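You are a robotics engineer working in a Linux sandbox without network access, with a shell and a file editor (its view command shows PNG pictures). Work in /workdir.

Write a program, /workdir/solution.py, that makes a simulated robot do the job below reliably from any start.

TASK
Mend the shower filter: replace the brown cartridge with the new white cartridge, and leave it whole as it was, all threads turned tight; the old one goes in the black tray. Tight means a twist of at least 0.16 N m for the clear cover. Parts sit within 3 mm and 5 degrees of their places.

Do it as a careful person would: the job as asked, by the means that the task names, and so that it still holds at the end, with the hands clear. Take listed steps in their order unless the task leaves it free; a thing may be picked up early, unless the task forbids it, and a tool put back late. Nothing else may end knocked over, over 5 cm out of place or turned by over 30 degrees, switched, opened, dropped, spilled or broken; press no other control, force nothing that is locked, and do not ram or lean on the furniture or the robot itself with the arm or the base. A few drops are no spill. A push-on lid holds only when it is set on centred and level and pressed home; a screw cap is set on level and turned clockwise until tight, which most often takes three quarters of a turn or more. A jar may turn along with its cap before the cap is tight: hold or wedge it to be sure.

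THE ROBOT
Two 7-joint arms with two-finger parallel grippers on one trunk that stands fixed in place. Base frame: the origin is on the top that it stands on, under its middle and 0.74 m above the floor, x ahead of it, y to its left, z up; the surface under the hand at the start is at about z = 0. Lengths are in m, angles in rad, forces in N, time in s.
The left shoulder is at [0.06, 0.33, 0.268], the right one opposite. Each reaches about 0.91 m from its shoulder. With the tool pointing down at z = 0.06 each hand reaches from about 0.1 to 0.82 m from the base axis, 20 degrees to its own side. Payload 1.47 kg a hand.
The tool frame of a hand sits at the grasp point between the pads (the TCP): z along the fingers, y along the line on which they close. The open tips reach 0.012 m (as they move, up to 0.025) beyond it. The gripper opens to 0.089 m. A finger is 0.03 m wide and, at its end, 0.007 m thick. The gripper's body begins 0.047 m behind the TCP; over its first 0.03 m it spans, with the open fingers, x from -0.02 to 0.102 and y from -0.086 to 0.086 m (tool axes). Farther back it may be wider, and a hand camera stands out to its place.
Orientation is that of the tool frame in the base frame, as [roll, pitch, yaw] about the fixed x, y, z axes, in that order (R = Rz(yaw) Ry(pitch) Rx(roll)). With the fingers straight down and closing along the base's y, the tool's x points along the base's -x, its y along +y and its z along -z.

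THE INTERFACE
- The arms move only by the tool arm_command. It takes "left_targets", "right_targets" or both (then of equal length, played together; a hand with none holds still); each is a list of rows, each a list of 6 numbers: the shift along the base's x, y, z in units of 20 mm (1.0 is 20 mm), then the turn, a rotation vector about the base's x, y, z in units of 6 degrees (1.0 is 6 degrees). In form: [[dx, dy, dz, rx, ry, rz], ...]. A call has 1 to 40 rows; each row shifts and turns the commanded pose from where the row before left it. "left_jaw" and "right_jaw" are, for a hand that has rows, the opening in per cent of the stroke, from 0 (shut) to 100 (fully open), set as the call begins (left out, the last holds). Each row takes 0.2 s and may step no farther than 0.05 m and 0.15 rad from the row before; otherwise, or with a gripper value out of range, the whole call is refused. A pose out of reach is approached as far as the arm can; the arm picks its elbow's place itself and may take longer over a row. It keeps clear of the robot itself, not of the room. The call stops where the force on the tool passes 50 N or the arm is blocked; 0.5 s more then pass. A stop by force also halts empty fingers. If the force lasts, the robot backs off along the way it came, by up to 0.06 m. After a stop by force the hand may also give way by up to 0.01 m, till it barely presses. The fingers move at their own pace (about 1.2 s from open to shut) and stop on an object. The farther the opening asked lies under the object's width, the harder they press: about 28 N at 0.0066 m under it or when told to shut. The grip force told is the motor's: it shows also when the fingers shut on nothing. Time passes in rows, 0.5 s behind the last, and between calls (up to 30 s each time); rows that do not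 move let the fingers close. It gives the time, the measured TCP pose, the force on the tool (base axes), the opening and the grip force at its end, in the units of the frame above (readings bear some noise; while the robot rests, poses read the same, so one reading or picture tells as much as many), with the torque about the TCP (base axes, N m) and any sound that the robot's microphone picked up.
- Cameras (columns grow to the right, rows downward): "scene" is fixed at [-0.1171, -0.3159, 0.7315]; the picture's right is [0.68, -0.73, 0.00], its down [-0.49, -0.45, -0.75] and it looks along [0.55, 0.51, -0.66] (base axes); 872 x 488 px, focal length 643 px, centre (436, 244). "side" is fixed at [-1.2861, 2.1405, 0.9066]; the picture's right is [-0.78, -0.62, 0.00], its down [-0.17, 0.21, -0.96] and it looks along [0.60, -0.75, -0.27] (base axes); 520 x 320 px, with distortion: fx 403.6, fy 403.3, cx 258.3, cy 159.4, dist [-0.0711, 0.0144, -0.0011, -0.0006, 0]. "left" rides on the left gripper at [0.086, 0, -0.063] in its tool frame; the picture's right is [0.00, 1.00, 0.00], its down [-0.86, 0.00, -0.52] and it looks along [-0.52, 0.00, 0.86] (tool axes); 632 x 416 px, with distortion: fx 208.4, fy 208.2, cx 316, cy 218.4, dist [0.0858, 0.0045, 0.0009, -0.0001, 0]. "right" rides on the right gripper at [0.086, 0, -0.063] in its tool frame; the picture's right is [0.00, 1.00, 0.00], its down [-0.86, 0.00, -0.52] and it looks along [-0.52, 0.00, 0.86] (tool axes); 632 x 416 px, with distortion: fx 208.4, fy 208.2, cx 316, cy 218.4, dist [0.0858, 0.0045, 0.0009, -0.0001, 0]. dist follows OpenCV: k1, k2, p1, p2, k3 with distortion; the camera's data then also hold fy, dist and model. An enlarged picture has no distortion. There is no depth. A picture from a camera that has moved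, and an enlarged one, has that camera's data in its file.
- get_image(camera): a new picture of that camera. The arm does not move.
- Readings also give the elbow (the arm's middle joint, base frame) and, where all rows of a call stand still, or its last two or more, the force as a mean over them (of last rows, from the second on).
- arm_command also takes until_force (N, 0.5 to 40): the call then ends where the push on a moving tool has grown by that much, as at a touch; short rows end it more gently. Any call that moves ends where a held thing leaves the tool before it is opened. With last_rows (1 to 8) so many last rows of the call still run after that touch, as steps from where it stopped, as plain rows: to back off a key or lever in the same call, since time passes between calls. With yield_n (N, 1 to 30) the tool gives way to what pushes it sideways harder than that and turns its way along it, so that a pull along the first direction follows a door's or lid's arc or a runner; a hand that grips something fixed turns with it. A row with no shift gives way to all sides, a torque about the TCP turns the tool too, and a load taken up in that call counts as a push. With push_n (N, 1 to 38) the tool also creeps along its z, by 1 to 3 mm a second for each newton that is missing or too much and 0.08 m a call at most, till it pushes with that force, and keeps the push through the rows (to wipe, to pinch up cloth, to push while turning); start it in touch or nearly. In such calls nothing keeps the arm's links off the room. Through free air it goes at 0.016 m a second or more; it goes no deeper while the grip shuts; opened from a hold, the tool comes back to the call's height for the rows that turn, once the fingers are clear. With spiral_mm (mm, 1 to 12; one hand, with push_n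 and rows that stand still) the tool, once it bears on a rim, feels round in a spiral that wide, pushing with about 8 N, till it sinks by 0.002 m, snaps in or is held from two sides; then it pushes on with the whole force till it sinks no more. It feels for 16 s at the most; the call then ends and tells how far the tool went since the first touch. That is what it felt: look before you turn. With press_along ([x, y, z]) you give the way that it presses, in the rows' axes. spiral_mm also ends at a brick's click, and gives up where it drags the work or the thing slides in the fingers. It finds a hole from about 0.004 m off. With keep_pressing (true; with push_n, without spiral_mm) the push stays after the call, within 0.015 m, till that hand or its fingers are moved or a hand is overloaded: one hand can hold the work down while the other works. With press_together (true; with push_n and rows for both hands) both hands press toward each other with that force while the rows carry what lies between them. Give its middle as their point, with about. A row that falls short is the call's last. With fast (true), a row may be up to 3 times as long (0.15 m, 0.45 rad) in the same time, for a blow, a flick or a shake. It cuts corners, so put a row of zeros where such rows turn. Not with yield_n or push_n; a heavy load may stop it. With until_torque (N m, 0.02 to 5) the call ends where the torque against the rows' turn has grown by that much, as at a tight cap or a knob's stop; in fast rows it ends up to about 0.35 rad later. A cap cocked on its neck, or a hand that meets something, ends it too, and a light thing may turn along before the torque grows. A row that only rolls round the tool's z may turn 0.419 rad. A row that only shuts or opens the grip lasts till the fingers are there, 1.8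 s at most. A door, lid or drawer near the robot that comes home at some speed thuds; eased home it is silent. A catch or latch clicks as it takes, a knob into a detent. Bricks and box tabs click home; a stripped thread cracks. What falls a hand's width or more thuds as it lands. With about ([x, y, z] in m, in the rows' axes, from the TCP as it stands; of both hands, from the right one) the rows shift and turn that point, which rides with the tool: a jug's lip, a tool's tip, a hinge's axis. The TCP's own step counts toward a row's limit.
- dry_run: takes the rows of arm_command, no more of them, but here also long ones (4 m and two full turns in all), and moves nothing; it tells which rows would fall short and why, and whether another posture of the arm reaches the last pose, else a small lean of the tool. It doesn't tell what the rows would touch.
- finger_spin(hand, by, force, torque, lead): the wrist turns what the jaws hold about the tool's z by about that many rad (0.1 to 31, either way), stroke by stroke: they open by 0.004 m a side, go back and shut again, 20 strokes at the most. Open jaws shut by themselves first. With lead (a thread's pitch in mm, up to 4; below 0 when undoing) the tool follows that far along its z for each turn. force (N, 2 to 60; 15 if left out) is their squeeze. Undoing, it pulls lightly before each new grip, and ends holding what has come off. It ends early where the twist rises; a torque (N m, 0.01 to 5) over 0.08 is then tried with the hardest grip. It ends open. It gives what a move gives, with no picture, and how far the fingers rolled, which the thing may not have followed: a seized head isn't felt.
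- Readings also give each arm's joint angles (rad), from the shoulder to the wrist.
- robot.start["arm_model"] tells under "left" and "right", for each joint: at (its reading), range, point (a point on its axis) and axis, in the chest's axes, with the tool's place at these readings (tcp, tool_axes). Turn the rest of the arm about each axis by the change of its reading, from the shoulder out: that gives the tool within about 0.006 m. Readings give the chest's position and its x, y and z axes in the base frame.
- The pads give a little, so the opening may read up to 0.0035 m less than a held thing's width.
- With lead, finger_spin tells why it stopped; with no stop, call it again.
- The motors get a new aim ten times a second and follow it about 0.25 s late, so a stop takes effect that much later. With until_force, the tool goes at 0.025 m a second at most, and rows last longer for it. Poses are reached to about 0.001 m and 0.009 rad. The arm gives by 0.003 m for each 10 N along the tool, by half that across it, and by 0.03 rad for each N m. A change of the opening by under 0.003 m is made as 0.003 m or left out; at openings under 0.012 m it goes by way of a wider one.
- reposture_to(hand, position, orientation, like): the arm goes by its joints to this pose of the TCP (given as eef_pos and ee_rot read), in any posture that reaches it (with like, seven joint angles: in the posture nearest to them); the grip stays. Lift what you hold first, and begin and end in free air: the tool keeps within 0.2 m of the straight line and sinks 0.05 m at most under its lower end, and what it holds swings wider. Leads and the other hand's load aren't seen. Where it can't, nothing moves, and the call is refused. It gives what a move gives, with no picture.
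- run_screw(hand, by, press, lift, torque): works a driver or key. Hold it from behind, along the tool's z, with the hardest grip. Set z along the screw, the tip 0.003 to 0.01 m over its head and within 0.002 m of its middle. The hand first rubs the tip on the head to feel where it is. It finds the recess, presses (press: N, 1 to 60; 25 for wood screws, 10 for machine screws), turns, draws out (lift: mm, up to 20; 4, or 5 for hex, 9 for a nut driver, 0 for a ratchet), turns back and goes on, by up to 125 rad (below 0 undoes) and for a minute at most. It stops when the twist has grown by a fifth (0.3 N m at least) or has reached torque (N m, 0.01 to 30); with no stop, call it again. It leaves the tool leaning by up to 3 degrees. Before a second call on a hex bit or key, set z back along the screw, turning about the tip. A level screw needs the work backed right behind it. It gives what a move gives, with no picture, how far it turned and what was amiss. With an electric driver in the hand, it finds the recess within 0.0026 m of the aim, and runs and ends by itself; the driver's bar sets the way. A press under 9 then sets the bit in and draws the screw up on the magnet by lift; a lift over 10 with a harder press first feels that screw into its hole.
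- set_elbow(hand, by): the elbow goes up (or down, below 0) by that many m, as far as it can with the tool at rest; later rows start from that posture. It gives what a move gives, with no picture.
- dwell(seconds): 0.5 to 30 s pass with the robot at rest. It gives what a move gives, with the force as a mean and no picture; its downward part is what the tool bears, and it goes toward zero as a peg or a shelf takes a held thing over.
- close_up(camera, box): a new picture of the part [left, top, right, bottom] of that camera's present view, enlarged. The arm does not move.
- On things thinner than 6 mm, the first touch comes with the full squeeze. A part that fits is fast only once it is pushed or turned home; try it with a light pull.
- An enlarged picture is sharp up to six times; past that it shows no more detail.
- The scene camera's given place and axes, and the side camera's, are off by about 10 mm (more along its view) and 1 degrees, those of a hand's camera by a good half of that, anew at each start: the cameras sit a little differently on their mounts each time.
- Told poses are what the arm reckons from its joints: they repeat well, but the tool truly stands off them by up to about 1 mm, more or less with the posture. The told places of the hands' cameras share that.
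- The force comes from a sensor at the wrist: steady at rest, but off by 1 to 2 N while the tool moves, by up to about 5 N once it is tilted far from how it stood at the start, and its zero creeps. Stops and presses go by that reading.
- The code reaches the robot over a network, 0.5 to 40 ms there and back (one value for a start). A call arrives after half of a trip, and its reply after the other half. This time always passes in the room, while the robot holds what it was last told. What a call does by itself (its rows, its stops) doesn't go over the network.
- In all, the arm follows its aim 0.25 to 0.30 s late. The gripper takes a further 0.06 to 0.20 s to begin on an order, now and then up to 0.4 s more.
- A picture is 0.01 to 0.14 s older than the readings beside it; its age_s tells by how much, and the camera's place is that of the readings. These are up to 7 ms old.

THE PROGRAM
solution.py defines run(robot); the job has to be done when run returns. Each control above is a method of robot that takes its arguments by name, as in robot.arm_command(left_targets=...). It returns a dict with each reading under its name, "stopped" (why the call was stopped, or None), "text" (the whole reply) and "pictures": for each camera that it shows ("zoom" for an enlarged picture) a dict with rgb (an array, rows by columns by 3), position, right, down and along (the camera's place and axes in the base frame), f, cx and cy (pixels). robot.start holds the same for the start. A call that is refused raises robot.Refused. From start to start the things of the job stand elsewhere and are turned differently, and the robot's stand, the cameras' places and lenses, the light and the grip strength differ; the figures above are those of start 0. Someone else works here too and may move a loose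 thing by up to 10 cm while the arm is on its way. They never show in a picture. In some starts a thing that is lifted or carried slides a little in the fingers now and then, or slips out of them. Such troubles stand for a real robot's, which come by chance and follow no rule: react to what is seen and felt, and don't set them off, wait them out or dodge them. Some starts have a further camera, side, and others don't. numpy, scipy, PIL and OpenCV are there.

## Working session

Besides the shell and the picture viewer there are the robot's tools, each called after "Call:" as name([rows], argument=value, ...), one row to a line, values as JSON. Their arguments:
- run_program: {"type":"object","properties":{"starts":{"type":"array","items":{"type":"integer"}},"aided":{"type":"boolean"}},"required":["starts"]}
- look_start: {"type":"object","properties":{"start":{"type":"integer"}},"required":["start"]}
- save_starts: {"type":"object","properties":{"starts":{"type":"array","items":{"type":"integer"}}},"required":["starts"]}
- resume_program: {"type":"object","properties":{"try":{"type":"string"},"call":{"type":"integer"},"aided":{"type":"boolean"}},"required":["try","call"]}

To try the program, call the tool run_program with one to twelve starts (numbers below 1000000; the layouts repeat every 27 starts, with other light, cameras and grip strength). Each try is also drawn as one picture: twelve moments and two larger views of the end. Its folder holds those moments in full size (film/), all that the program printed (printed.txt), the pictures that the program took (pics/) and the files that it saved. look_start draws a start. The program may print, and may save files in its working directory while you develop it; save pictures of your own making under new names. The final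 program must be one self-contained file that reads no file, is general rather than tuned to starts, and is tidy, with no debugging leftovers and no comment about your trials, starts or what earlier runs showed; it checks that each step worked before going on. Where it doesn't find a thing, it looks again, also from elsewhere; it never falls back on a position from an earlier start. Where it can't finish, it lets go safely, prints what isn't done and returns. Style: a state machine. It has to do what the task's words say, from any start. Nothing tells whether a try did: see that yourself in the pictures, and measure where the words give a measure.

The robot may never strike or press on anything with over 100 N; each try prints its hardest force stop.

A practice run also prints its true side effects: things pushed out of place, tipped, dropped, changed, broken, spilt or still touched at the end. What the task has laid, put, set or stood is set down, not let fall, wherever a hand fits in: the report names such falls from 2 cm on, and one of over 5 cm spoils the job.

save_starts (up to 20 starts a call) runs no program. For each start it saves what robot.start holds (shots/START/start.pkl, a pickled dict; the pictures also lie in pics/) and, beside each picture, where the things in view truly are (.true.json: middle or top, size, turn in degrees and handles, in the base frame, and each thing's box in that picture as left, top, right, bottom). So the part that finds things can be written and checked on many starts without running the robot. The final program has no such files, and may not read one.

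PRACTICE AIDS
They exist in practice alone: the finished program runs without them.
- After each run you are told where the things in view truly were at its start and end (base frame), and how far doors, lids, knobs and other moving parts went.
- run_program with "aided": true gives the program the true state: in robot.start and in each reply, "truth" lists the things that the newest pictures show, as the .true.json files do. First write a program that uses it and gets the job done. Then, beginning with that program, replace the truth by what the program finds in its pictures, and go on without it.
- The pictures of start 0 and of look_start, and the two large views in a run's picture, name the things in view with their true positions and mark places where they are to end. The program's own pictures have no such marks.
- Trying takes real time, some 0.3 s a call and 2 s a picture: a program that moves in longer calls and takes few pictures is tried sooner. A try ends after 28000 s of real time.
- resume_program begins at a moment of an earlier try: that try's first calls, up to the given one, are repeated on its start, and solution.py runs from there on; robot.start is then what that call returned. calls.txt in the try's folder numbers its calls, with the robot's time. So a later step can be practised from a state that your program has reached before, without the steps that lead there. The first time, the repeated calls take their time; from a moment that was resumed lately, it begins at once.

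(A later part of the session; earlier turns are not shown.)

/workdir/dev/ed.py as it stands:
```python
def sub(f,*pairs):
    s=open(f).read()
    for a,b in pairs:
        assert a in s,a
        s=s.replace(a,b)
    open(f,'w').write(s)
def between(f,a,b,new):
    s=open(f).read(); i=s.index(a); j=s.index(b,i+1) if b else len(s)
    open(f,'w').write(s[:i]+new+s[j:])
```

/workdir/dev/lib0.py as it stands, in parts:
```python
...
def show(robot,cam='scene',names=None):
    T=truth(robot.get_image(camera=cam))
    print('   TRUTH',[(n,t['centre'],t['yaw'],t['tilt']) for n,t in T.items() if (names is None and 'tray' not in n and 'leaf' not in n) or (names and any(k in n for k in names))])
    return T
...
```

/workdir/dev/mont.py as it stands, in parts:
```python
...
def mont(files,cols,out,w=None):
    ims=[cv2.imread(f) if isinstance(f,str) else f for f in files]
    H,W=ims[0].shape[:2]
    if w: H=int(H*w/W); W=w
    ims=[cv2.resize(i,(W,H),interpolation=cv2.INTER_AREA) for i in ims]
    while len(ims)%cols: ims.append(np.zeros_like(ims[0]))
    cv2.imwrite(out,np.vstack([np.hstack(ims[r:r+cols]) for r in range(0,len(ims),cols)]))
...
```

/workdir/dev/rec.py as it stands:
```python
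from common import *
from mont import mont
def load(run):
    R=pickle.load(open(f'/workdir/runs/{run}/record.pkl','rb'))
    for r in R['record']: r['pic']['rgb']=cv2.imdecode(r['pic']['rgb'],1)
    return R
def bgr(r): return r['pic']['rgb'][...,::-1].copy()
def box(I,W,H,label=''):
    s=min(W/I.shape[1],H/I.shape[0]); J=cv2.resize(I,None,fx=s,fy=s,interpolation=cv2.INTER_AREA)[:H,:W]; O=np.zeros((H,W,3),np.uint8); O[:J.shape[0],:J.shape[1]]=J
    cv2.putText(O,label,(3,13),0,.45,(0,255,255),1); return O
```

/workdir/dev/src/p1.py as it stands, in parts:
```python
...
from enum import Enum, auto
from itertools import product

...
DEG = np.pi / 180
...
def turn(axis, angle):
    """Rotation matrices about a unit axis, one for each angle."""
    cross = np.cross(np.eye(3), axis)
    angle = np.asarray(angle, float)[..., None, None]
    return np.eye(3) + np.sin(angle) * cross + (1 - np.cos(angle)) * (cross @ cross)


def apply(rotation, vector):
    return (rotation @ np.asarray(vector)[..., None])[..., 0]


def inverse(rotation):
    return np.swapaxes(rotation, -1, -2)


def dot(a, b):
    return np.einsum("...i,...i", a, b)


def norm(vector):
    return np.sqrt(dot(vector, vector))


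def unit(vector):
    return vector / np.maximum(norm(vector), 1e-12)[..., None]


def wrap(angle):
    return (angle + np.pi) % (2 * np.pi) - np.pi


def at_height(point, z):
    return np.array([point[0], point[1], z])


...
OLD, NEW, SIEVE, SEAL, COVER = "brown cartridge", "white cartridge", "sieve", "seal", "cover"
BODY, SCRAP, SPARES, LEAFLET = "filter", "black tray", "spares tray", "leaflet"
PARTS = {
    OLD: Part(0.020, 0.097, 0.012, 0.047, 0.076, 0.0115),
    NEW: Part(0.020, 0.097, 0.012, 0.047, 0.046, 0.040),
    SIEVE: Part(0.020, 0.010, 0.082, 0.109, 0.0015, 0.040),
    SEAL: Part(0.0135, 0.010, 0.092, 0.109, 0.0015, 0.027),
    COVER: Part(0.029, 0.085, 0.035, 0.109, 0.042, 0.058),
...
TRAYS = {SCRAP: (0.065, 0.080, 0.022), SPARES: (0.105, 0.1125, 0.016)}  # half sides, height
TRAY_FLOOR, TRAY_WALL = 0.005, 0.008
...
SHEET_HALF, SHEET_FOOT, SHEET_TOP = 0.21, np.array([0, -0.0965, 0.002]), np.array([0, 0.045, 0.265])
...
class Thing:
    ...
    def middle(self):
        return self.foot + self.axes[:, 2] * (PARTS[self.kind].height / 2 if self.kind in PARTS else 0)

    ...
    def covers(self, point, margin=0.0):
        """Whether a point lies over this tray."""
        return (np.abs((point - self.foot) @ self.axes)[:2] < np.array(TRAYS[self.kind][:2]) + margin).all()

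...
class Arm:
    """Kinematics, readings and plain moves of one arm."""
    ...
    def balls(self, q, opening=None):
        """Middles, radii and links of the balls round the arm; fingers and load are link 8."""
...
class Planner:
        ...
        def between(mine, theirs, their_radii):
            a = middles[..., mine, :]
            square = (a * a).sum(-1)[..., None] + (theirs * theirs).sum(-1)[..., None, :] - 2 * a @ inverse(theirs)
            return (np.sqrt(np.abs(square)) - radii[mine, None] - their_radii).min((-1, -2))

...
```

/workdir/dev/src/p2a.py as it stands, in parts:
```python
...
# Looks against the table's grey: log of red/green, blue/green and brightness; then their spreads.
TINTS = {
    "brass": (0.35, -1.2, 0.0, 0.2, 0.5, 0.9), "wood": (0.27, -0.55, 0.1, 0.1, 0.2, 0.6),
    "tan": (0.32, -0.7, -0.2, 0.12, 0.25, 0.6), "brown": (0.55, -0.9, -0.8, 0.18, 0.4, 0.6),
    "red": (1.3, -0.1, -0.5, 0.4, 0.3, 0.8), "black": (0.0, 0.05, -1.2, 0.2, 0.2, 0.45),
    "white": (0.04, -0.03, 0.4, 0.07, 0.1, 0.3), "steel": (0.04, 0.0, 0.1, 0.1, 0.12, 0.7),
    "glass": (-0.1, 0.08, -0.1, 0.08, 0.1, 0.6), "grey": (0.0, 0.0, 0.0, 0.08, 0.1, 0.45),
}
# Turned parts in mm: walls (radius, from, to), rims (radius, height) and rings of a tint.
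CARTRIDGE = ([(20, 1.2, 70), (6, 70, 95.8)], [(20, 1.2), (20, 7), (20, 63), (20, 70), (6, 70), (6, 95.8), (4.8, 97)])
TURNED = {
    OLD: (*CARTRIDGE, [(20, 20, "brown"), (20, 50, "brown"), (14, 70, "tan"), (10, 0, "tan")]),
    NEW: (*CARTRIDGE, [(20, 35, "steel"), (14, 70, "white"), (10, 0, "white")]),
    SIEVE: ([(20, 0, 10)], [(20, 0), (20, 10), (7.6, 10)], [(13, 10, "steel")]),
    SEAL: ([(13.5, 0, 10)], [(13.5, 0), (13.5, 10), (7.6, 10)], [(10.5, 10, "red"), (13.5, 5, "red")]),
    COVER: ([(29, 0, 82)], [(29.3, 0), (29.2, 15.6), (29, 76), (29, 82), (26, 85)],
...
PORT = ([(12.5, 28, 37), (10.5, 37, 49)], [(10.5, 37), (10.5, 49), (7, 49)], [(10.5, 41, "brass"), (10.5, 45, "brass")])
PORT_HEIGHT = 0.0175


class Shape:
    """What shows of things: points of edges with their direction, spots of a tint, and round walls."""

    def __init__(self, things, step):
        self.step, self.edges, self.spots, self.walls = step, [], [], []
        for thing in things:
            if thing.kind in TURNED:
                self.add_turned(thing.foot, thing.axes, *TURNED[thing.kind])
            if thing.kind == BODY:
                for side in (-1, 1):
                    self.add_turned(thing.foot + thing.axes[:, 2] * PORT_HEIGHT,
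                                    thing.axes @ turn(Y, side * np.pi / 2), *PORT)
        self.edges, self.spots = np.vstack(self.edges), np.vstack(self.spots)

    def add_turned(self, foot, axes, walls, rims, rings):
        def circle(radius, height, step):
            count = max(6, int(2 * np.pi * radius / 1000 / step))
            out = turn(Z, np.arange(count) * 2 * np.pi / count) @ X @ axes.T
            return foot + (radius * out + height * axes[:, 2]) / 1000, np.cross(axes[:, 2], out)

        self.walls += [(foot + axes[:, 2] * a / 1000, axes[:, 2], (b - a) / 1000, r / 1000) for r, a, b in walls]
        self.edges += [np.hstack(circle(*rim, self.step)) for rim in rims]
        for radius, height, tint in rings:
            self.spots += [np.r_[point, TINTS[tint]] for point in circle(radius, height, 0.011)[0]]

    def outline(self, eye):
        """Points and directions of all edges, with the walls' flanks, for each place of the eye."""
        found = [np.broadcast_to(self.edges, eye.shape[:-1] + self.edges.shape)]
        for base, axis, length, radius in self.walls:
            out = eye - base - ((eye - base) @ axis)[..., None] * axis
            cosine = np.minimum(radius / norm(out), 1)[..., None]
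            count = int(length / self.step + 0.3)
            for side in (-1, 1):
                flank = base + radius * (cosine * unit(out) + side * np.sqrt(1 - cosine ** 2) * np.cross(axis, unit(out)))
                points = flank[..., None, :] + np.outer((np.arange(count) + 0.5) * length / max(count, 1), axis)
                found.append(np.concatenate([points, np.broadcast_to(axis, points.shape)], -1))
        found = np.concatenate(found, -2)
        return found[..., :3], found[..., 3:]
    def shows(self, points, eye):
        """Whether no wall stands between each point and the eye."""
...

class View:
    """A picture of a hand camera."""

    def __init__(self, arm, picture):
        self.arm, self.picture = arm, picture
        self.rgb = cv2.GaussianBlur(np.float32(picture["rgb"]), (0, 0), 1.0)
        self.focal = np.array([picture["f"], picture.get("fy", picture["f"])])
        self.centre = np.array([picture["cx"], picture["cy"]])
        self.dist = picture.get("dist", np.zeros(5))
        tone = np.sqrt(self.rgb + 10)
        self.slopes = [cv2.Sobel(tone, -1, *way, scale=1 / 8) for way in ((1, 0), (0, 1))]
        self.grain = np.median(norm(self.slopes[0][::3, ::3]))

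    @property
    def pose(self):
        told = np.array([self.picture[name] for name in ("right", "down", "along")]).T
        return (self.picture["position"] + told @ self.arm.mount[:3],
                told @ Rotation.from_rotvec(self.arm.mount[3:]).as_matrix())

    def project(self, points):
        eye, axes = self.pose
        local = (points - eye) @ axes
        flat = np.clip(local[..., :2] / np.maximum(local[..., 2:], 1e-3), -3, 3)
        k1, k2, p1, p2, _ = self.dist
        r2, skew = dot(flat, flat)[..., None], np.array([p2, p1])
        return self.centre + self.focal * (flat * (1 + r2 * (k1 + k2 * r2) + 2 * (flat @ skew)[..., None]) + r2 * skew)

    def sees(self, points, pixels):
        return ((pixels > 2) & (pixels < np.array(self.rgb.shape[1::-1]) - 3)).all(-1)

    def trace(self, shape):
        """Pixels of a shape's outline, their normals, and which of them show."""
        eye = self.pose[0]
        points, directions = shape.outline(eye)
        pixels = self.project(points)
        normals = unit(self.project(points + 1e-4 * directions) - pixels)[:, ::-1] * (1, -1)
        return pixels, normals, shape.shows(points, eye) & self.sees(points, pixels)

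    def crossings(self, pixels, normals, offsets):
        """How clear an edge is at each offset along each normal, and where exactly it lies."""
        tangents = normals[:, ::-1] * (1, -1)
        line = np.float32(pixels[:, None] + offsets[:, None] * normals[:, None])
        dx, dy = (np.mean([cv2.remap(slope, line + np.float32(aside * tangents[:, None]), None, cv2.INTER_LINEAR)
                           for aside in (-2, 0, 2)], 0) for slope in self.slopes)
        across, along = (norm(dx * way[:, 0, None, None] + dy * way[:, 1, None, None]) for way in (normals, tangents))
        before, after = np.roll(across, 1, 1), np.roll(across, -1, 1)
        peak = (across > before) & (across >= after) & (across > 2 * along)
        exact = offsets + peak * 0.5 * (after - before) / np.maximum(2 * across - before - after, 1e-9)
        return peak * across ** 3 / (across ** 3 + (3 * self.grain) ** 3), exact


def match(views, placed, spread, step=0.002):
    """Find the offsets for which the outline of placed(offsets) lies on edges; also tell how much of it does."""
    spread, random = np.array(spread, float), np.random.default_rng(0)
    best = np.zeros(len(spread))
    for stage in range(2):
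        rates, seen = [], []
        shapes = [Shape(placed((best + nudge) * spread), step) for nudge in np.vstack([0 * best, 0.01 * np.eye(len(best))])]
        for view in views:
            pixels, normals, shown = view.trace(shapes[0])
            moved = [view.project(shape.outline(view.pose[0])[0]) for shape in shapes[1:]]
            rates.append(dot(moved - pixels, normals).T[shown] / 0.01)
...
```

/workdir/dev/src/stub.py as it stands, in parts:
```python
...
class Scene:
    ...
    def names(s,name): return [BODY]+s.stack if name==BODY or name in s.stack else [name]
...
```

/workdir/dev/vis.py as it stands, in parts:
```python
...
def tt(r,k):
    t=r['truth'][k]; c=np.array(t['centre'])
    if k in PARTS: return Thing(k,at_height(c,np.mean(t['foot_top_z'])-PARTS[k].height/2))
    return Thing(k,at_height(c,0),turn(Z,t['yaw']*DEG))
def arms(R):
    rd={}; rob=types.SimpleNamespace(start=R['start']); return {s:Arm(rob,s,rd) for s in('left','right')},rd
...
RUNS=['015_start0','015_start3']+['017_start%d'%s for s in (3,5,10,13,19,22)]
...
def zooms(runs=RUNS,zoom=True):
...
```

View /workdir/dev/m.png

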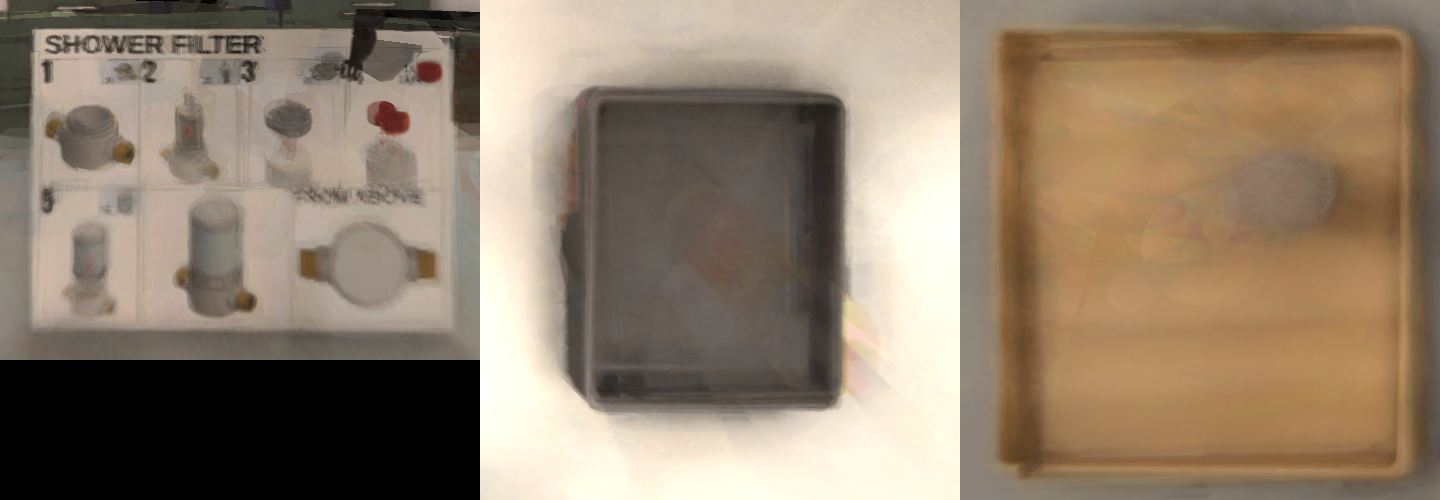

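```bash
cd /workdir/dev; python3 - <<'E'
from ed import *
f='src/p2a.py'
between(f,'PORT_HEIGHT = ','    def add_turned','''PORT_HEIGHT = 0.0175
# The leaflet's border and ruled lines, in mm across and up the sheet, and spots of its print.
SHEET_LINES = [(-210, 0, 210, 0), (-210, 0, -210, 300), (210, 0, 210, 300), (-210, 300, 210, 300),
               (-200, 143, 50, 143), (-101, 12, -101, 240), (0, 143, 0, 240), (101, 143, 101, 240), (52, 12, 52, 125)]
SHEET_SPOTS = [(188, 259, "red"), (150, 217, "red"), (70, 66, "tan"), (186, 66, "tan")] + [
    (across, up, "white") for across, up in product((-190, -85, 25, 195), (25, 105, 160, 235))]


class Shape:
    """What shows of things: points of edges with their direction, spots of a tint, and round walls."""

    def __init__(self, things, step):
        self.step, self.edges, self.spots, self.walls = step, [], [], []
        for thing in things:
            if thing.kind in TURNED:
                self.add_turned(thing.foot, thing.axes, *TURNED[thing.kind])
            else:
                self.add_flat(thing)
            if thing.kind == BODY:
                for side in (-1, 1):
                    self.add_turned(thing.foot + thing.axes[:, 2] * PORT_HEIGHT,
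                                    thing.axes @ turn(Y, side * np.pi / 2), *PORT)
        self.edges, self.spots = np.vstack(self.edges), np.vstack(self.spots)

    def add_flat(self, thing):
        if thing.kind == LEAFLET:
            sheet = np.array([X, unit(SHEET_TOP - SHEET_FOOT)]) / 1000
            lines = SHEET_FOOT + np.reshape(SHEET_LINES, (-1, 2, 2)) @ sheet
            spots = [(SHEET_FOOT + (across, up) @ sheet, tint) for across, up, tint in SHEET_SPOTS]
        else:
            size, ring = np.array(TRAYS[thing.kind]), [(-1, -1), (1, -1), (1, 1), (-1, 1)]
            lines = [(size * (*ring[i - 1], z), size * (*ring[i], z)) for i in range(4) for z in (0.1, 0.9)]
            spots = [(size * (x, y, 0.5), "black" if thing.kind == SCRAP else "wood")
                     for x, y in product((-0.75, 0, 0.75), repeat=2)]
            spots += [(size * (x, y, 0) + 0.03 * np.array([x, y, 0]), "grey") for x, y in ((-1, 0), (1, 0), (0, -1), (0, 1))]
        for start, end in thing.foot + np.array(lines) @ thing.axes.T:
            points = np.linspace(start, end, 3 + int(norm(end - start) / (4 * self.step)))[1:-1]
            self.edges += [np.r_[point, unit(end - start)] for point in points]
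        self.spots += [np.r_[thing.foot + thing.axes @ point, TINTS[tint]] for point, tint in spots]

''')
between(f,'    @property\n    def pose','    def project','''    @property
    def pose(self):
        told = np.array([self.picture[name] for name in ("right", "down", "along")]).T
        return (self.picture["position"] + told @ self.arm.mount[:3],
                told @ Rotation.from_rotvec(self.arm.mount[3:]).as_matrix())

    @cached_property
    def depths(self):
        """How far the view is free of the robot, for each square of 8 pixels."""
        eye, axes = self.pose
        grid = np.dstack(np.meshgrid(*(np.arange(4.0, size + 4, 8) for size in self.size)))
        flat = cv2.undistortPoints(((grid - self.centre) / self.focal).reshape(-1, 2), np.eye(3), self.dist)[:, 0]
        middles, radii = self.balls[:, :3] - eye, self.balls[:, 3] + 0.003
        along = unit(np.c_[flat, np.ones(len(flat))]) @ (middles @ axes).T
        hit = (dot(middles, middles) - along ** 2 < radii ** 2) & (along > 0.05)
        return np.where(hit, along, np.inf).min(1).reshape(grid.shape[:2])

    @cached_property
    def tints(self):
        """The picture in the terms of TINTS."""
        red, green, blue = np.log(self.rgb + 3).transpose(2, 0, 1)
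        tints = np.dstack([red - green, blue - green, green])
        pixels = self.project(TABLE)
        return tints - np.median(look_up(tints, pixels[self.sees(TABLE, pixels)]), 0)

    @cached_property
    def gaps(self):
        """The distance from each pixel to the nearest edge, for each of eight directions of the normal."""
        best = np.argmax(self.slopes[0] ** 2 + self.slopes[1] ** 2, -1)[..., None]
        dx, dy = (np.take_along_axis(slope, best, -1)[..., 0] / self.grain for slope in self.slopes)
        edges, angle = cv2.Canny(np.int16(10 * dx), np.int16(10 * dy), 13, 26, L2gradient=True) > 0, np.arctan2(dy, dx)
        return np.dstack([cv2.distanceTransform(np.uint8(~edges | (np.abs(np.sin(angle - way)) > 0.35)), cv2.DIST_L2, 3)
                          for way in np.arange(8) * np.pi / 8])

''')
sub(f,('''        return ((pixels > 2) & (pixels < np.array(self.rgb.shape[1::-1]) - 3)).all(-1)
''','''        inside = (np.abs(pixels - self.size / 2) < self.size / 2 - 3).all(-1)
        return inside & (norm(points - self.pose[0]) < look_up(self.depths, pixels / 8 - 0.5))
'''),
('''    def __init__(self, arm, picture):
        self.arm, self.picture = arm, picture
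''','''    def __init__(self, arm, picture, balls):
        self.arm, self.picture, self.balls = arm, picture, balls
        self.size = np.array(picture["rgb"].shape[1::-1])
'''),
('''class View:''','''def grid(middle, reach, step):
    """Points on the table round a middle."""
    x, y = np.meshgrid(*(step * np.arange(-int(r / step), int(r / step) + 1) for r in np.broadcast_to(reach, 2)))
    return at_height(middle, 0) + np.c_[x.ravel(), y.ravel(), 0 * x.ravel()]


def look_up(image, pixels, *layer):
    column, row = (np.clip(pixels[..., i] + 0.5, 0, image.shape[1 - i] - 1).astype(int) for i in (0, 1))
    return image[(row, column, *layer)]


WORKPLACE = (0.42, 0.0), (0.36, 0.55)  # middle and reach of the table's part where things may stand
TABLE = grid(*WORKPLACE, 0.03)


class View:'''))
sub('src/p1.py',('from itertools import product','from functools import cached_property\nfrom itertools import product'))
E
cat >> vis.py <<'E'
def balls_of(a,own=True):
    o=Arm(a.robot,'left' if a.side=='right' else 'right',a.readings)
    m,r,l=o.balls(o.joints); B=[np.c_[m,r]]
    if own: m,r,l=a.balls(a.joints); B.append(np.c_[m,r])
    return np.vstack(B)
def mk(a,r): return View(a,r['pic'],balls_of(a,r['who'][-1]!='inspect'))
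E
cat > v6.py <<'E'
from vis import *
from collections import defaultdict
D=defaultdict(list); names={v:k for k,v in TINTS.items()}; out=[]
for run,i,r,a in zooms(zoom=False):
    v=mk(a,r); e=v.pose[0]
    st=r['stack'] or ([OLD,SIEVE,SEAL,COVER] if i<4 else [])
    G=[[k] for k in r['truth'] if r['truth'][k] and k!=BODY and k not in st and not (a.load and a.load.kind==k)]+[[BODY]+([COVER] if COVER in st else st)]
    for g in G:
        if max(r['truth'][n]['tilt'] for n in g)>2: continue
        S=Shape([tt(r,k) for k in g],.005); P=S.spots[:,:3]; px=v.project(P); ok=S.shows(P,e)&v.sees(P,px)
        if norm(P[0]-e)>.5: continue
        for s,c in zip(S.spots[ok],look_up(v.tints,px[ok])): D[names[tuple(s[3:])],g[0]].append(c)
    if (run,i) in [('017_start22',1),('017_start22',49),('017_start13',0)]:
        I=bgr(r); I[cv2.resize(np.uint8(v.depths<1),(632,416),interpolation=0)>0,2]=200; out+=[I,np.dstack([np.uint8(v.gaps.min(-1)==0)*255]*3)]
for k in sorted(D): print(k,len(D[k]),*[np.round(np.percentile(np.array(D[k])[:,j],[5,50,95]),2) for j in range(3)])
mont(out[::2]+out[1::2],3,'m.png')
E
python3 v6.py
```

```text
('black', 'black tray') 1105 [-0.02  0.01  0.32] [-0.4   0.02  0.06] [-1.54 -1.04 -0.54]
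('brass', 'filter') 1659 [0.02 0.16 0.27] [-0.93 -0.48 -0.04] [-0.79 -0.39  0.22]
('brown', 'brown cartridge') 625 [0.07 0.32 0.4 ] [-0.57 -0.39 -0.04] [-1.74 -1.26 -0.83]
('brown', 'filter') 327 [0.03 0.33 0.39] [-0.55 -0.42 -0.02] [-1.36 -1.01 -0.2 ]
('glass', 'cover') 790 [-0.1  -0.03  0.02] [-0.03  0.02  0.07] [-0.73 -0.34  0.08]
('glass', 'filter') 326 [-0.04 -0.    0.15] [-0.29 -0.    0.03] [-0.82 -0.38  0.01]
('grey', 'black tray') 502 [-0.03 -0.01  0.02] [-0.04  0.    0.04] [-0.38 -0.05  0.09]
('grey', 'spares tray') 360 [-0.03 -0.    0.04] [-0.04  0.    0.03] [-0.42 -0.01  0.24]
('red', 'filter') 287 [0.13 0.97 1.2 ] [-0.29 -0.1   0.02] [-1.6  -0.86 -0.14]
('red', 'leaflet') 8 [0.42 0.86 0.91] [-0.13 -0.02  0.02] [-1.37 -1.26 -0.58]
('red', 'seal') 737 [0.18 0.91 1.13] [-0.15 -0.07 -0.  ] [-1.6  -0.78 -0.24]
('steel', 'cover') 784 [-0.08  0.03  0.11] [-0.13 -0.02  0.15] [-0.8  -0.11  0.72]
('steel', 'filter') 780 [-0.04  0.03  0.08] [-0.08 -0.02  0.08] [-0.77 -0.35  0.6 ]
('steel', 'sieve') 359 [-0.04  0.02  0.05] [-0.02  0.02  0.1 ] [-0.82 -0.34  0.49]
('steel', 'white cartridge') 437 [0.04 0.08 0.18] [-0.25 -0.08 -0.03] [-0.36 -0.05  0.34]
('tan', 'brown cartridge') 288 [0.18 0.2  0.22] [-0.42 -0.39 -0.35] [-0.38 -0.19 -0.06]
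('tan', 'filter') 88 [0.2  0.21 0.23] [-0.46 -0.4  -0.37] [-0.29 -0.06  0.3 ]
('tan', 'leaflet') 153 [0.2  0.24 0.29] [-0.7  -0.58 -0.42] [-0.72 -0.47  0.01]
('white', 'filter') 62 [-0.02  0.01  0.03] [-0.02 -0.    0.02] [0.27 0.44 0.71]
('white', 'leaflet') 662 [-0.01  0.03  0.05] [-0.05 -0.01  0.05] [0.02 0.24 0.59]
('white', 'white cartridge') 418 [-0.02  0.02  0.05] [-0.04 -0.    0.02] [0.18 0.4  0.57]
('wood', 'spares tray') 840 [0.13 0.21 0.24] [-0.39 -0.32 -0.17] [-0.22  0.02  0.28]
```

View /workdir/dev/m.png

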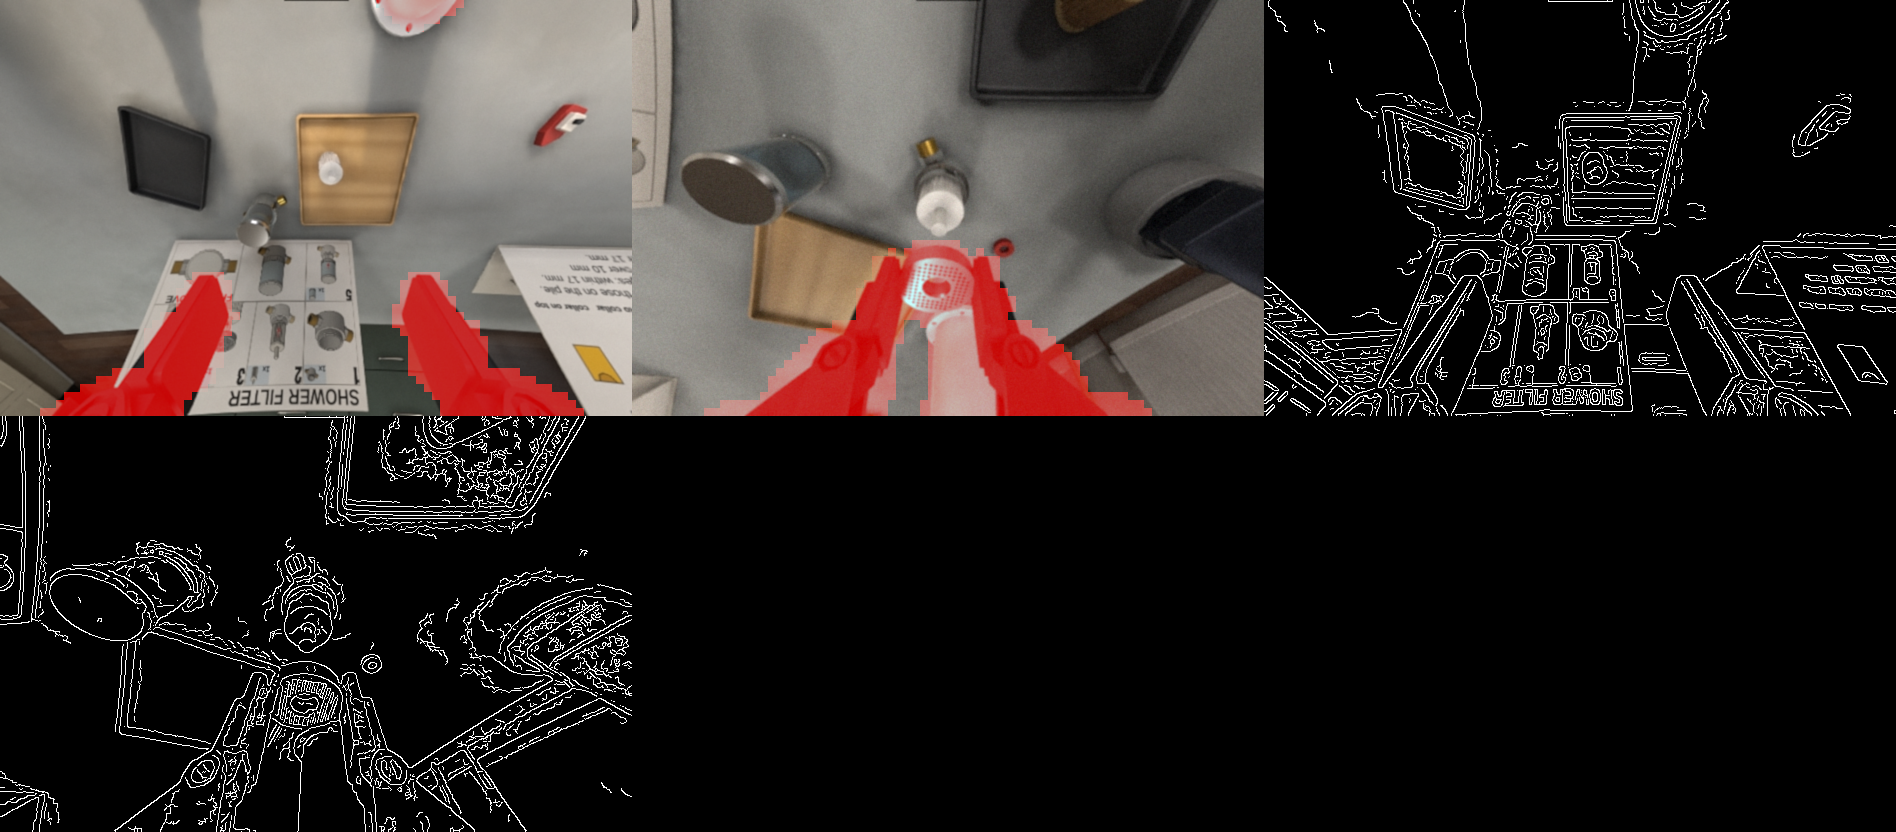

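```bash
cd /workdir/runs; grep -h -B1 -E "(park|fit|discard).*swing" 017_start22/log.txt 017_start13/log.txt | grep '#' | sed 's/  */ /g; s/ F .* q / q /' | cut -c1-150 | head -32; grep -h -B3 -A2 "slipped" 017_start5/log.txt 017_start10/log.txt | sed 's/  */ /g; s/ q \[[^]]*\]//' | cut -c1-220; grep -h "left the tool\|leaves" 017*/log.txt | head -3 | cut -c1-300; grep -rh -o '.\{60\}left the.\{40\}' 017*/calls.txt | head
```

```text
 #72 park/travel/swing l t 117.6 [0.3688 0.1576 0.2117] q [ 0.5 -0.4 0. 2.5 0. 1.1 2.1] 
 #104 park/travel/swing l t 177.6 [0.1106 0.1368 0.1792] q [ 1.3 -0.8 -0. 2.8 0. 1.3 0.2] 
 #122 park/travel/swing l t 206.4 [0.368 0.0202 0.1758] q [ 0.8 -0. -0. 2.2 0. 0.9 -0.3] 
 #156 discard/approach/travel/swing l t 272.5 [ 0.2104 -0.0823 0.2536] q [ 1.3 0. -0.1 1.9 0. 1.4 -0. ] 
 #174 fit/approach/travel/swing l t 301.1 [0.23 0.0967 0.2228] q [ 0.9 -0.5 0. 2.5 0. 1.3 0.1] 
 #206 fit/approach/travel/swing l t 347.6 [0.2311 0.0985 0.1752] q [ 0.9 -0.6 0. 2.7 0. 1. -0.1] 
 #230 fit/approach/travel/swing l t 382.8 [0.2348 0.0947 0.1805] q [ 0.9 -0.4 -0. 2.6 0. 1.2 0. ] 
 #260 fit/approach/travel/swing l t 420.4 [0.2308 0.0981 0.2134] q [ 0.9 -0.6 0. 2.6 0. 1.1 -0.1] 
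 #74 park/travel/swing l t 114.7 [0.1836 0.0642 0.2117] q [ 1.1 -0.6 0.1 2.6 0. 1.1 2.7] 
 #107 park/travel/swing l t 176.9 [ 0.427 -0.1765 0.1786] q [0.9 0.8 0.1 1. 0. 1.5 0.4] 
 #125 park/travel/swing l t 207.7 [ 0.1626 -0.0748 0.1756] q [ 1.3 -0.1 0. 2.3 0. 0.9 0.8] 
 #157 discard/approach/travel/swing l t 269.4 [ 0.3125 -0.085 0.2542] q [ 1. 0.3 -0. 1.6 -0. 1.6 -0. ] 
 #175 fit/approach/travel/swing l t 298.8 [0.4029 0.086 0.2219] q [ 0.6 -0.2 0. 2.2 0. 1.1 0.1] 
 #207 fit/approach/travel/swing l t 347.9 [0.4075 0.0807 0.177 ] q [ 0.6 -0.1 -0. 2.3 -0. 0.9 0.8] 
 #218 fit/approach/travel/swing l t 356.8 [0.4073 0.0805 0.1762] q [ 0.6 -0.1 0. 2.3 -0. 0.9 0.8] 
 #246 fit/approach/travel/swing l t 415.7 [0.4064 0.0818 0.1771] q [ 0.7 -0.1 -0.1 2.3 -0. 0.9 0.8] 
 #275 fit/approach/travel/swing l t 453.9 [0.4039 0.0804 0.2131] q [ 0.6 -0.1 -0. 2.2 0. 1. 0.6] 
 #101 stand_by/look_from/travel/swing r t 169.9 [ 0.3294 -0.4801 0.3799] F [-0.3 -0.1 -0.1] Mz -0.01 w 0.0694 0.1 
STATE park seal left cpu 4
 #102 park/travel/swing l t 174.6 [0.1247 0.1369 0.1792] F [1.1 0.4 0.4] Mz 0.04 w 0.0 21.3 {'stopped': 'ft handd thing left the tool; the comma', 'heard': 'thud', 'stopped (left hand)': 'the held thing left the tool; th
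park: the seal slipped from the fingers
STATE recover seal left cpu 6
 #103 recover/back_off/jaw/rest l t 175.7 [0.1247 0.1369 0.1792] F [1.1 0.4 0.4] Mz 0.04 w 0.0179 0.1 
--
 #135 grasp/grip/jaw/rest l t 231.9 [0.1986 0.0434 0.1162] F [1.2 0.4 0.7] Mz 0.02 w 0.0122 28.0 
 #136 pull/lift/rise/glide l t 234.5 [0.1981 0.0429 0.1623] F [ 0.8 -0.1 -0.3] Mz -0.01 w 0.0122 28.0 
 #137 pull/lift/rise/glide l t 236.1 [0.1982 0.0436 0.2343] F [ 0.6 -0.5 -0.1] Mz 0.02 w 0.0 19.8 {'stopped': 'row 7 (: the held thing left the tool; '}
pull: the brown cartridge slipped from the fingers
STATE recover brown cartridge left cpu 9
 #138 recover/back_off/jaw/rest l t 237.4 [0.1986 0.0438 0.2339] F [ 0.7 -0.5 0.6] Mz 0.0 w 0.0179 0.0 
--
 #315 pick/lift/rise/glide r t 502.9 [0.4093 0.0763 0.1456] F [0.6 0.4 0.4] Mz 0.0 w 0.01 1.9 {'stopped': 'row 6 (): the held thing left the tool;'}
STATE fit cover right cpu 13
 #316 fit/approach/travel/swing r t 505.0 [0.5313 0.0345 0.2135] F [ 0.2 -0.1 0.4] Mz 0.0 w 0.0 21.5 
fit: the cover slipped from the fingers
STATE recover cover right cpu 13
 #317 recover/back_off/jaw/rest r t 506.9 [0.5322 0.0336 0.2138] F [ 0.3 -0.1 0.3] Mz 0.0 w 0.018 0.0 
  #287 pick/lift/rise/glide r t 456.8 [0.3692 0.1923 0.0537] F [ 0.1  0.  -0.2] Mz -0.01 w 0.0332 0.5 q [ 1.   0.7  0.   1.6 -0.   0.8  0.4] {'stopped': 'row 2 (): the held thing left the tool;'}
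  #315 pick/lift/rise/glide r t 502.9 [0.4093 0.0763 0.1456] F [0.6 0.4 0.4] Mz 0.0 w 0.01 1.9 q [ 0.9  0.3  0.   1.9 -0.   0.9  0.2] {'stopped': 'row 6 (): the held thing left the tool;'}
  #263 press/touch_top/ease l t 433.3 [0.4072 0.08   0.1273] F [-0.9  1.1  1.7] Mz 0.01 w 0.0176 0.4 q [ 0.7  0.  -0.1  2.3 -0.   0.8  0.8] {'stopped': 'row 1 (: the held thing left the tool; '}
```

```bash
cd /workdir/dev; python3 - <<'E'
from ed import *
f='src/p2a.py'
between(f,'TINTS = {','# Turned parts','''TINTS = {
    "brass": (0.2, -0.62, -0.3, 0.09, 0.28, 0.55), "wood": (0.21, -0.32, 0.0, 0.06, 0.12, 0.4),
    "tan": (0.21, -0.44, -0.2, 0.06, 0.15, 0.4), "brown": (0.33, -0.42, -1.1, 0.09, 0.16, 0.5),
    "red": (0.95, -0.08, -0.8, 0.3, 0.16, 0.75), "black": (0.0, 0.02, -1.1, 0.08, 0.09, 0.42),
    "white": (0.02, -0.01, 0.38, 0.05, 0.07, 0.25), "steel": (0.04, -0.03, -0.1, 0.07, 0.1, 0.7),
    "glass": (-0.03, 0.01, -0.38, 0.06, 0.08, 0.35), "grey": (0.0, 0.0, -0.05, 0.05, 0.07, 0.35),
}
''')
sub(f,('self.rgb + 10','self.rgb + 40'),('13, 26, L2','25, 45, L2'),
('''        self.walls += [(foot + axes[:, 2] * a / 1000, axes[:, 2], (b - a) / 1000, r / 1000) for r, a, b in walls]
''','''        for radius, start, end in np.array(walls) / 1000:
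            self.walls.append((foot + axes[:, 2] * start, axes[:, 2], end - start, radius * np.linalg.det(axes)))
'''))
between(f,'    def trace(','    def crossings','''    def trace(self, shape):
        """Pixels of a shape's outline, their normals, and which of them show."""
        eye = self.pose[0]
        points, directions = shape.outline(eye)
        pixels = self.project(points)
        normals = unit(self.project(points + 1e-4 * directions) - pixels)[:, ::-1] * (1, -1)
        return pixels, normals, shape.shows(points, eye) & self.sees(points, pixels)

    def colouring(self, shape, feet, axes):
        """How much better than the bare table the picture suits a shape's tints, for each pose."""
        points = shape.spots[:, :3] @ inverse(axes) + feet[:, None]
        pixels, wanted, spread = self.project(points), shape.spots[:, 3:6], shape.spots[:, 6:]
        suits, bare = (np.exp(-0.5 * norm((tints - wanted) / spread) ** 2) for tints in (look_up(self.tints, pixels), 0))
        facing = shape.shows(shape.spots[:, :3], apply(inverse(axes), self.pose[0] - feet))
        return ((suits - bare) * (facing & self.sees(points, pixels))).sum(1) / np.maximum(facing.sum(1), 1)

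    def edging(self, shape, feet, axes, slack):
        """How much of a shape's outline lies near edges, and how much of it is in view, for each pose."""
        eye = apply(inverse(axes), self.pose[0] - feet)
        local, directions = shape.outline(eye)
        points = local @ inverse(axes) + feet[:, None]
        pixels = self.project(points)
        run = self.project(points + 1e-4 * directions @ inverse(axes)) - pixels
        way = np.rint(np.arctan2(run[..., 1], run[..., 0]) * 8 / np.pi).astype(int)
        blur = 0.8 + slack * self.focal[0] / norm(points - self.pose[0])
        along, athwart = (np.exp(-0.5 * (look_up(self.gaps, pixels, (way + by) % 8) / blur) ** 2) for by in (4, 0))
        facing = shape.shows(local, eye)
        share = (facing & self.sees(points, pixels)) / np.maximum(facing.sum(1), 1)[:, None]
        return dot(along - 0.5 * athwart - 0.1, share), share.sum(1)

''')
between(f,'\n\ndef match(',None,'''
    def match(self, placed, spread, step=0.002):
        """Find the offsets for which the outline of placed(offsets) lies on edges, and how much of it does."""
        random, best = np.random.default_rng(0), np.zeros(len(spread))
        for rough in (True, False):
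            origin = best
            pixels, normals, shown = self.trace(Shape(placed(origin * spread), step))
            if shown.mean() < 0.15:
                return best * spread, 0.0
            moved = [self.project(Shape(placed((origin + nudge) * spread), step).outline(self.pose[0])[0])
                     for nudge in 0.01 * np.eye(len(best))]
            rates = dot(moved - pixels, normals).T[shown] / 0.01
            reach = int(np.clip(2.5 * rough * np.percentile(norm(rates), 90), 6, 120))
            clear, exact = self.crossings(pixels[shown], normals[shown], np.arange(-reach, reach + 1.0))
            tries, width = best[None], 1.0
            while rough and width * reach > 3:
                blur = max(width * reach / 14, 1.0)
                near = cv2.GaussianBlur(cv2.dilate(clear, np.ones((1, 2 * int(blur) + 1))), (0, 1), blur)
                tries = np.vstack([tries, random.choice(tries, 1500) + random.normal(0, width, (1500, len(best)))])
                columns = np.clip(np.rint(tries @ rates.T).astype(int) + reach, 0, 2 * reach)
                merit = near[np.arange(len(rates)), columns].mean(1) - 0.004 * dot(tries, tries)
                tries, width = tries[np.argsort(-merit)[:60]], width / 2.2
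            best = tries[0]
            for blur in (2.5, 2.0, 1.5, 1.2, 1.2):
                miss = exact - (rates @ (best - origin))[:, None]
                pull = clear * np.exp(-0.5 * (miss / blur) ** 2)
                weights = pull / (pull.sum(1, keepdims=True) + 0.2)
                best = best + np.linalg.solve((rates.T * weights.sum(1)) @ rates + 4 * np.eye(len(best)),
                                              rates.T @ dot(weights, miss) - 4 * best)
        return best * spread, pull.max(1).mean()


def sift(views, group, feet, axes, step, count=1):
    """The likeliest places of a group of things, with their scores, among poses of its first thing."""
    first = group[0]
    shape = Shape([thing.moved(-first.foot, first.axes.T, first.foot) for thing in group], 0.008)
    random = np.random.default_rng(0)

    def best(feet, axes, slack, keep):
        parts = np.array_split(np.arange(len(feet)), 1 + len(feet) // 500)
        scores = np.concatenate([sum(view.colouring(shape, feet[i], axes[i])
                                     + (slack and view.edging(shape, feet[i], axes[i], slack)[0])
                                     for view in views) for i in parts])
        order = np.argsort(-scores)[:keep]
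        return scores[order], feet[order], axes[order]

    _, feet, axes = best(*best(feet, axes, 0, 6000)[1:], step / 2, 300)
    found = []
    while len(feet) and len(found) < count + 4:
        near, turned = feet[:1], axes[:1]
        for width in (1.0, 0.5, 0.25):
            shifts = np.vstack([np.zeros(3), random.normal(0, width * 0.6, (80, 3))])
            score, near, turned = best(near + shifts * (step, step, 0), turn(Z, 0.12 * shifts[:, 2]) @ turned,
                                       width * step / 3, 1)
        found.append((score[0], [t.moved(near[0] - first.foot, turned[0] @ first.axes.T, first.foot) for t in group]))
        apart = (norm(feet - feet[0]) > 2.5 * step) | (axes[:, :, 2] @ axes[0, :, 2] < 0.8)
        feet, axes = feet[apart], axes[apart]
    return sorted(found, key=lambda place: -place[0])[:count]
''')
E
cat > src/p2b.py <<'E'


# ------------------------------------------------------------------- scene

# How finely a thing is searched for: the step in m, and the headings in degrees.
SEARCH_STEPS = {BODY: (0.007, range(0, 180, 15)), SCRAP: (0.015, range(0, 180, 10)),
                SPARES: (0.02, range(0, 180, 10)), LEAFLET: (0.025, range(0, 360, 6))}


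class Scene:
    """What is known of the things, and the ways to renew it from pictures."""

    def __init__(self, arms):
        self.arms = arms
        self.things = {}  # all that is not in a hand
        self.stack = []   # the parts on the filter's body, from below

    def names(self, name):
        """The names of all that moves along with a thing."""
        return [BODY] + self.stack if name == BODY or name in self.stack else [name]

    def group(self, name):
        """What shows of a thing and of all that moves along with it."""
        names = self.names(name)
        return [self.things[n] for n in names if COVER not in names or n in (BODY, COVER)]

    def floor(self, points):
        return TRAY_FLOOR * sum(self.things[name].covers(points) for name in TRAYS)

    def standing(self, kind, middle, reach):
        """Poses of an upright thing round a place, and the step between them."""
        step, headings = SEARCH_STEPS.get(kind, (0.006, [0]))
        feet = grid(middle, reach, step)
        if kind in PARTS:
            feet[:, 2] = self.floor(feet)
        return np.repeat(feet, len(headings), 0), turn(Z, np.tile(headings, len(feet)) * DEG), step
E
python3 - <<'E'
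import sys; sys.path.insert(0,'/workdir/dev')
from ed import *
between('/workdir/dev/src/p1.py','    def covers(','    def corners','''    def covers(self, points):
        """Whether points lie over this tray."""
        return (np.abs((points - self.foot) @ self.axes)[..., :2] < TRAYS[self.kind][:2]).all(-1)

''')
E
cat > v7.py <<'E'
from vis import *
for run in (sys.argv[1:] or RUNS[:1]+RUNS[2:]):
    R=load(run); A,rd=arms(R); V=[]
    for r in R['record'][:4]: rd.update(r['readings']); V.append(mk(A[r['side']],r))
    S=Scene(A); s=run[4:]
    for k in (SCRAP,SPARES,LEAFLET,BODY,NEW):
        g=[Thing(k,np.zeros(3))]+[Thing(COVER,Z*.035)]*(k==BODY); t=time.time()
        F=sift(V,g,*S.standing(k,*WORKPLACE),4); b=S.things[k]=F[0][1][0]; T=tt(r,k)
        oth=[f[0] for f in F if norm(f[1][0].foot-b.foot)>.03]+[0]
        dy=wrap((b.yaw-T.yaw)*(1 if k==LEAFLET else 2))/DEG/(1 if k==LEAFLET else 2)*(k!=NEW)
        s+=' | %s %.1f/%.1f e%.0f y%.0f %.0fs'%(k[:3],F[0][0],oth[0],1000*norm(b.foot-T.foot),dy,time.time()-t)
    print(s)
E
python3 v7.py
```

```text
start0 | bla 4.4/0.0 e5 y2 2s | spa 3.1/1.7 e6 y1 1s | lea 2.0/1.4 e1 y1 2s | fil 1.5/0.5 e4 y-2 17s | whi 1.5/1.4 e340 y0 2s
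start3 | bla 4.9/0.0 e6 y0 1s | spa 3.8/2.0 e8 y3 1s | lea 2.3/1.5 e8 y1 2s | fil 1.6/0.7 e2 y2 17s | whi 1.5/1.0 e6 y-0 2s
start5 | bla 4.1/0.0 e4 y-0 1s | spa 4.1/1.9 e5 y-0 1s | lea 1.9/1.2 e2 y1 2s | fil 1.3/0.6 e4 y-0 16s | whi 1.8/0.6 e2 y0 2s
start10 | bla 3.6/0.0 e8 y1 1s | spa 4.6/2.3 e6 y1 1s | lea 3.0/1.7 e3 y0 2s | fil 1.2/0.3 e7 y6 17s | whi 1.6/1.3 e7 y0 2s
start13 | bla 4.6/0.0 e3 y0 1s | spa 3.6/2.1 e4 y90 1s | lea 2.7/1.4 e2 y-0 2s | fil 1.4/0.7 e1 y0 18s | whi 1.9/1.2 e3 y-0 2s
start19 | bla 4.1/0.0 e4 y-1 1s | spa 3.1/0.0 e2 y1 1s | lea 1.6/1.0 e4 y-0 2s | fil 1.0/0.3 e1 y2 18s | whi 1.0/1.0 e234 y0 2s
start22 | bla 3.9/0.0 e11 y0 1s | spa 3.6/2.0 e8 y-1 1s | lea 2.0/1.1 e6 y-1 2s | fil 1.5/0.5 e9 y1 19s | whi 1.4/1.2 e8 y0 2s
```

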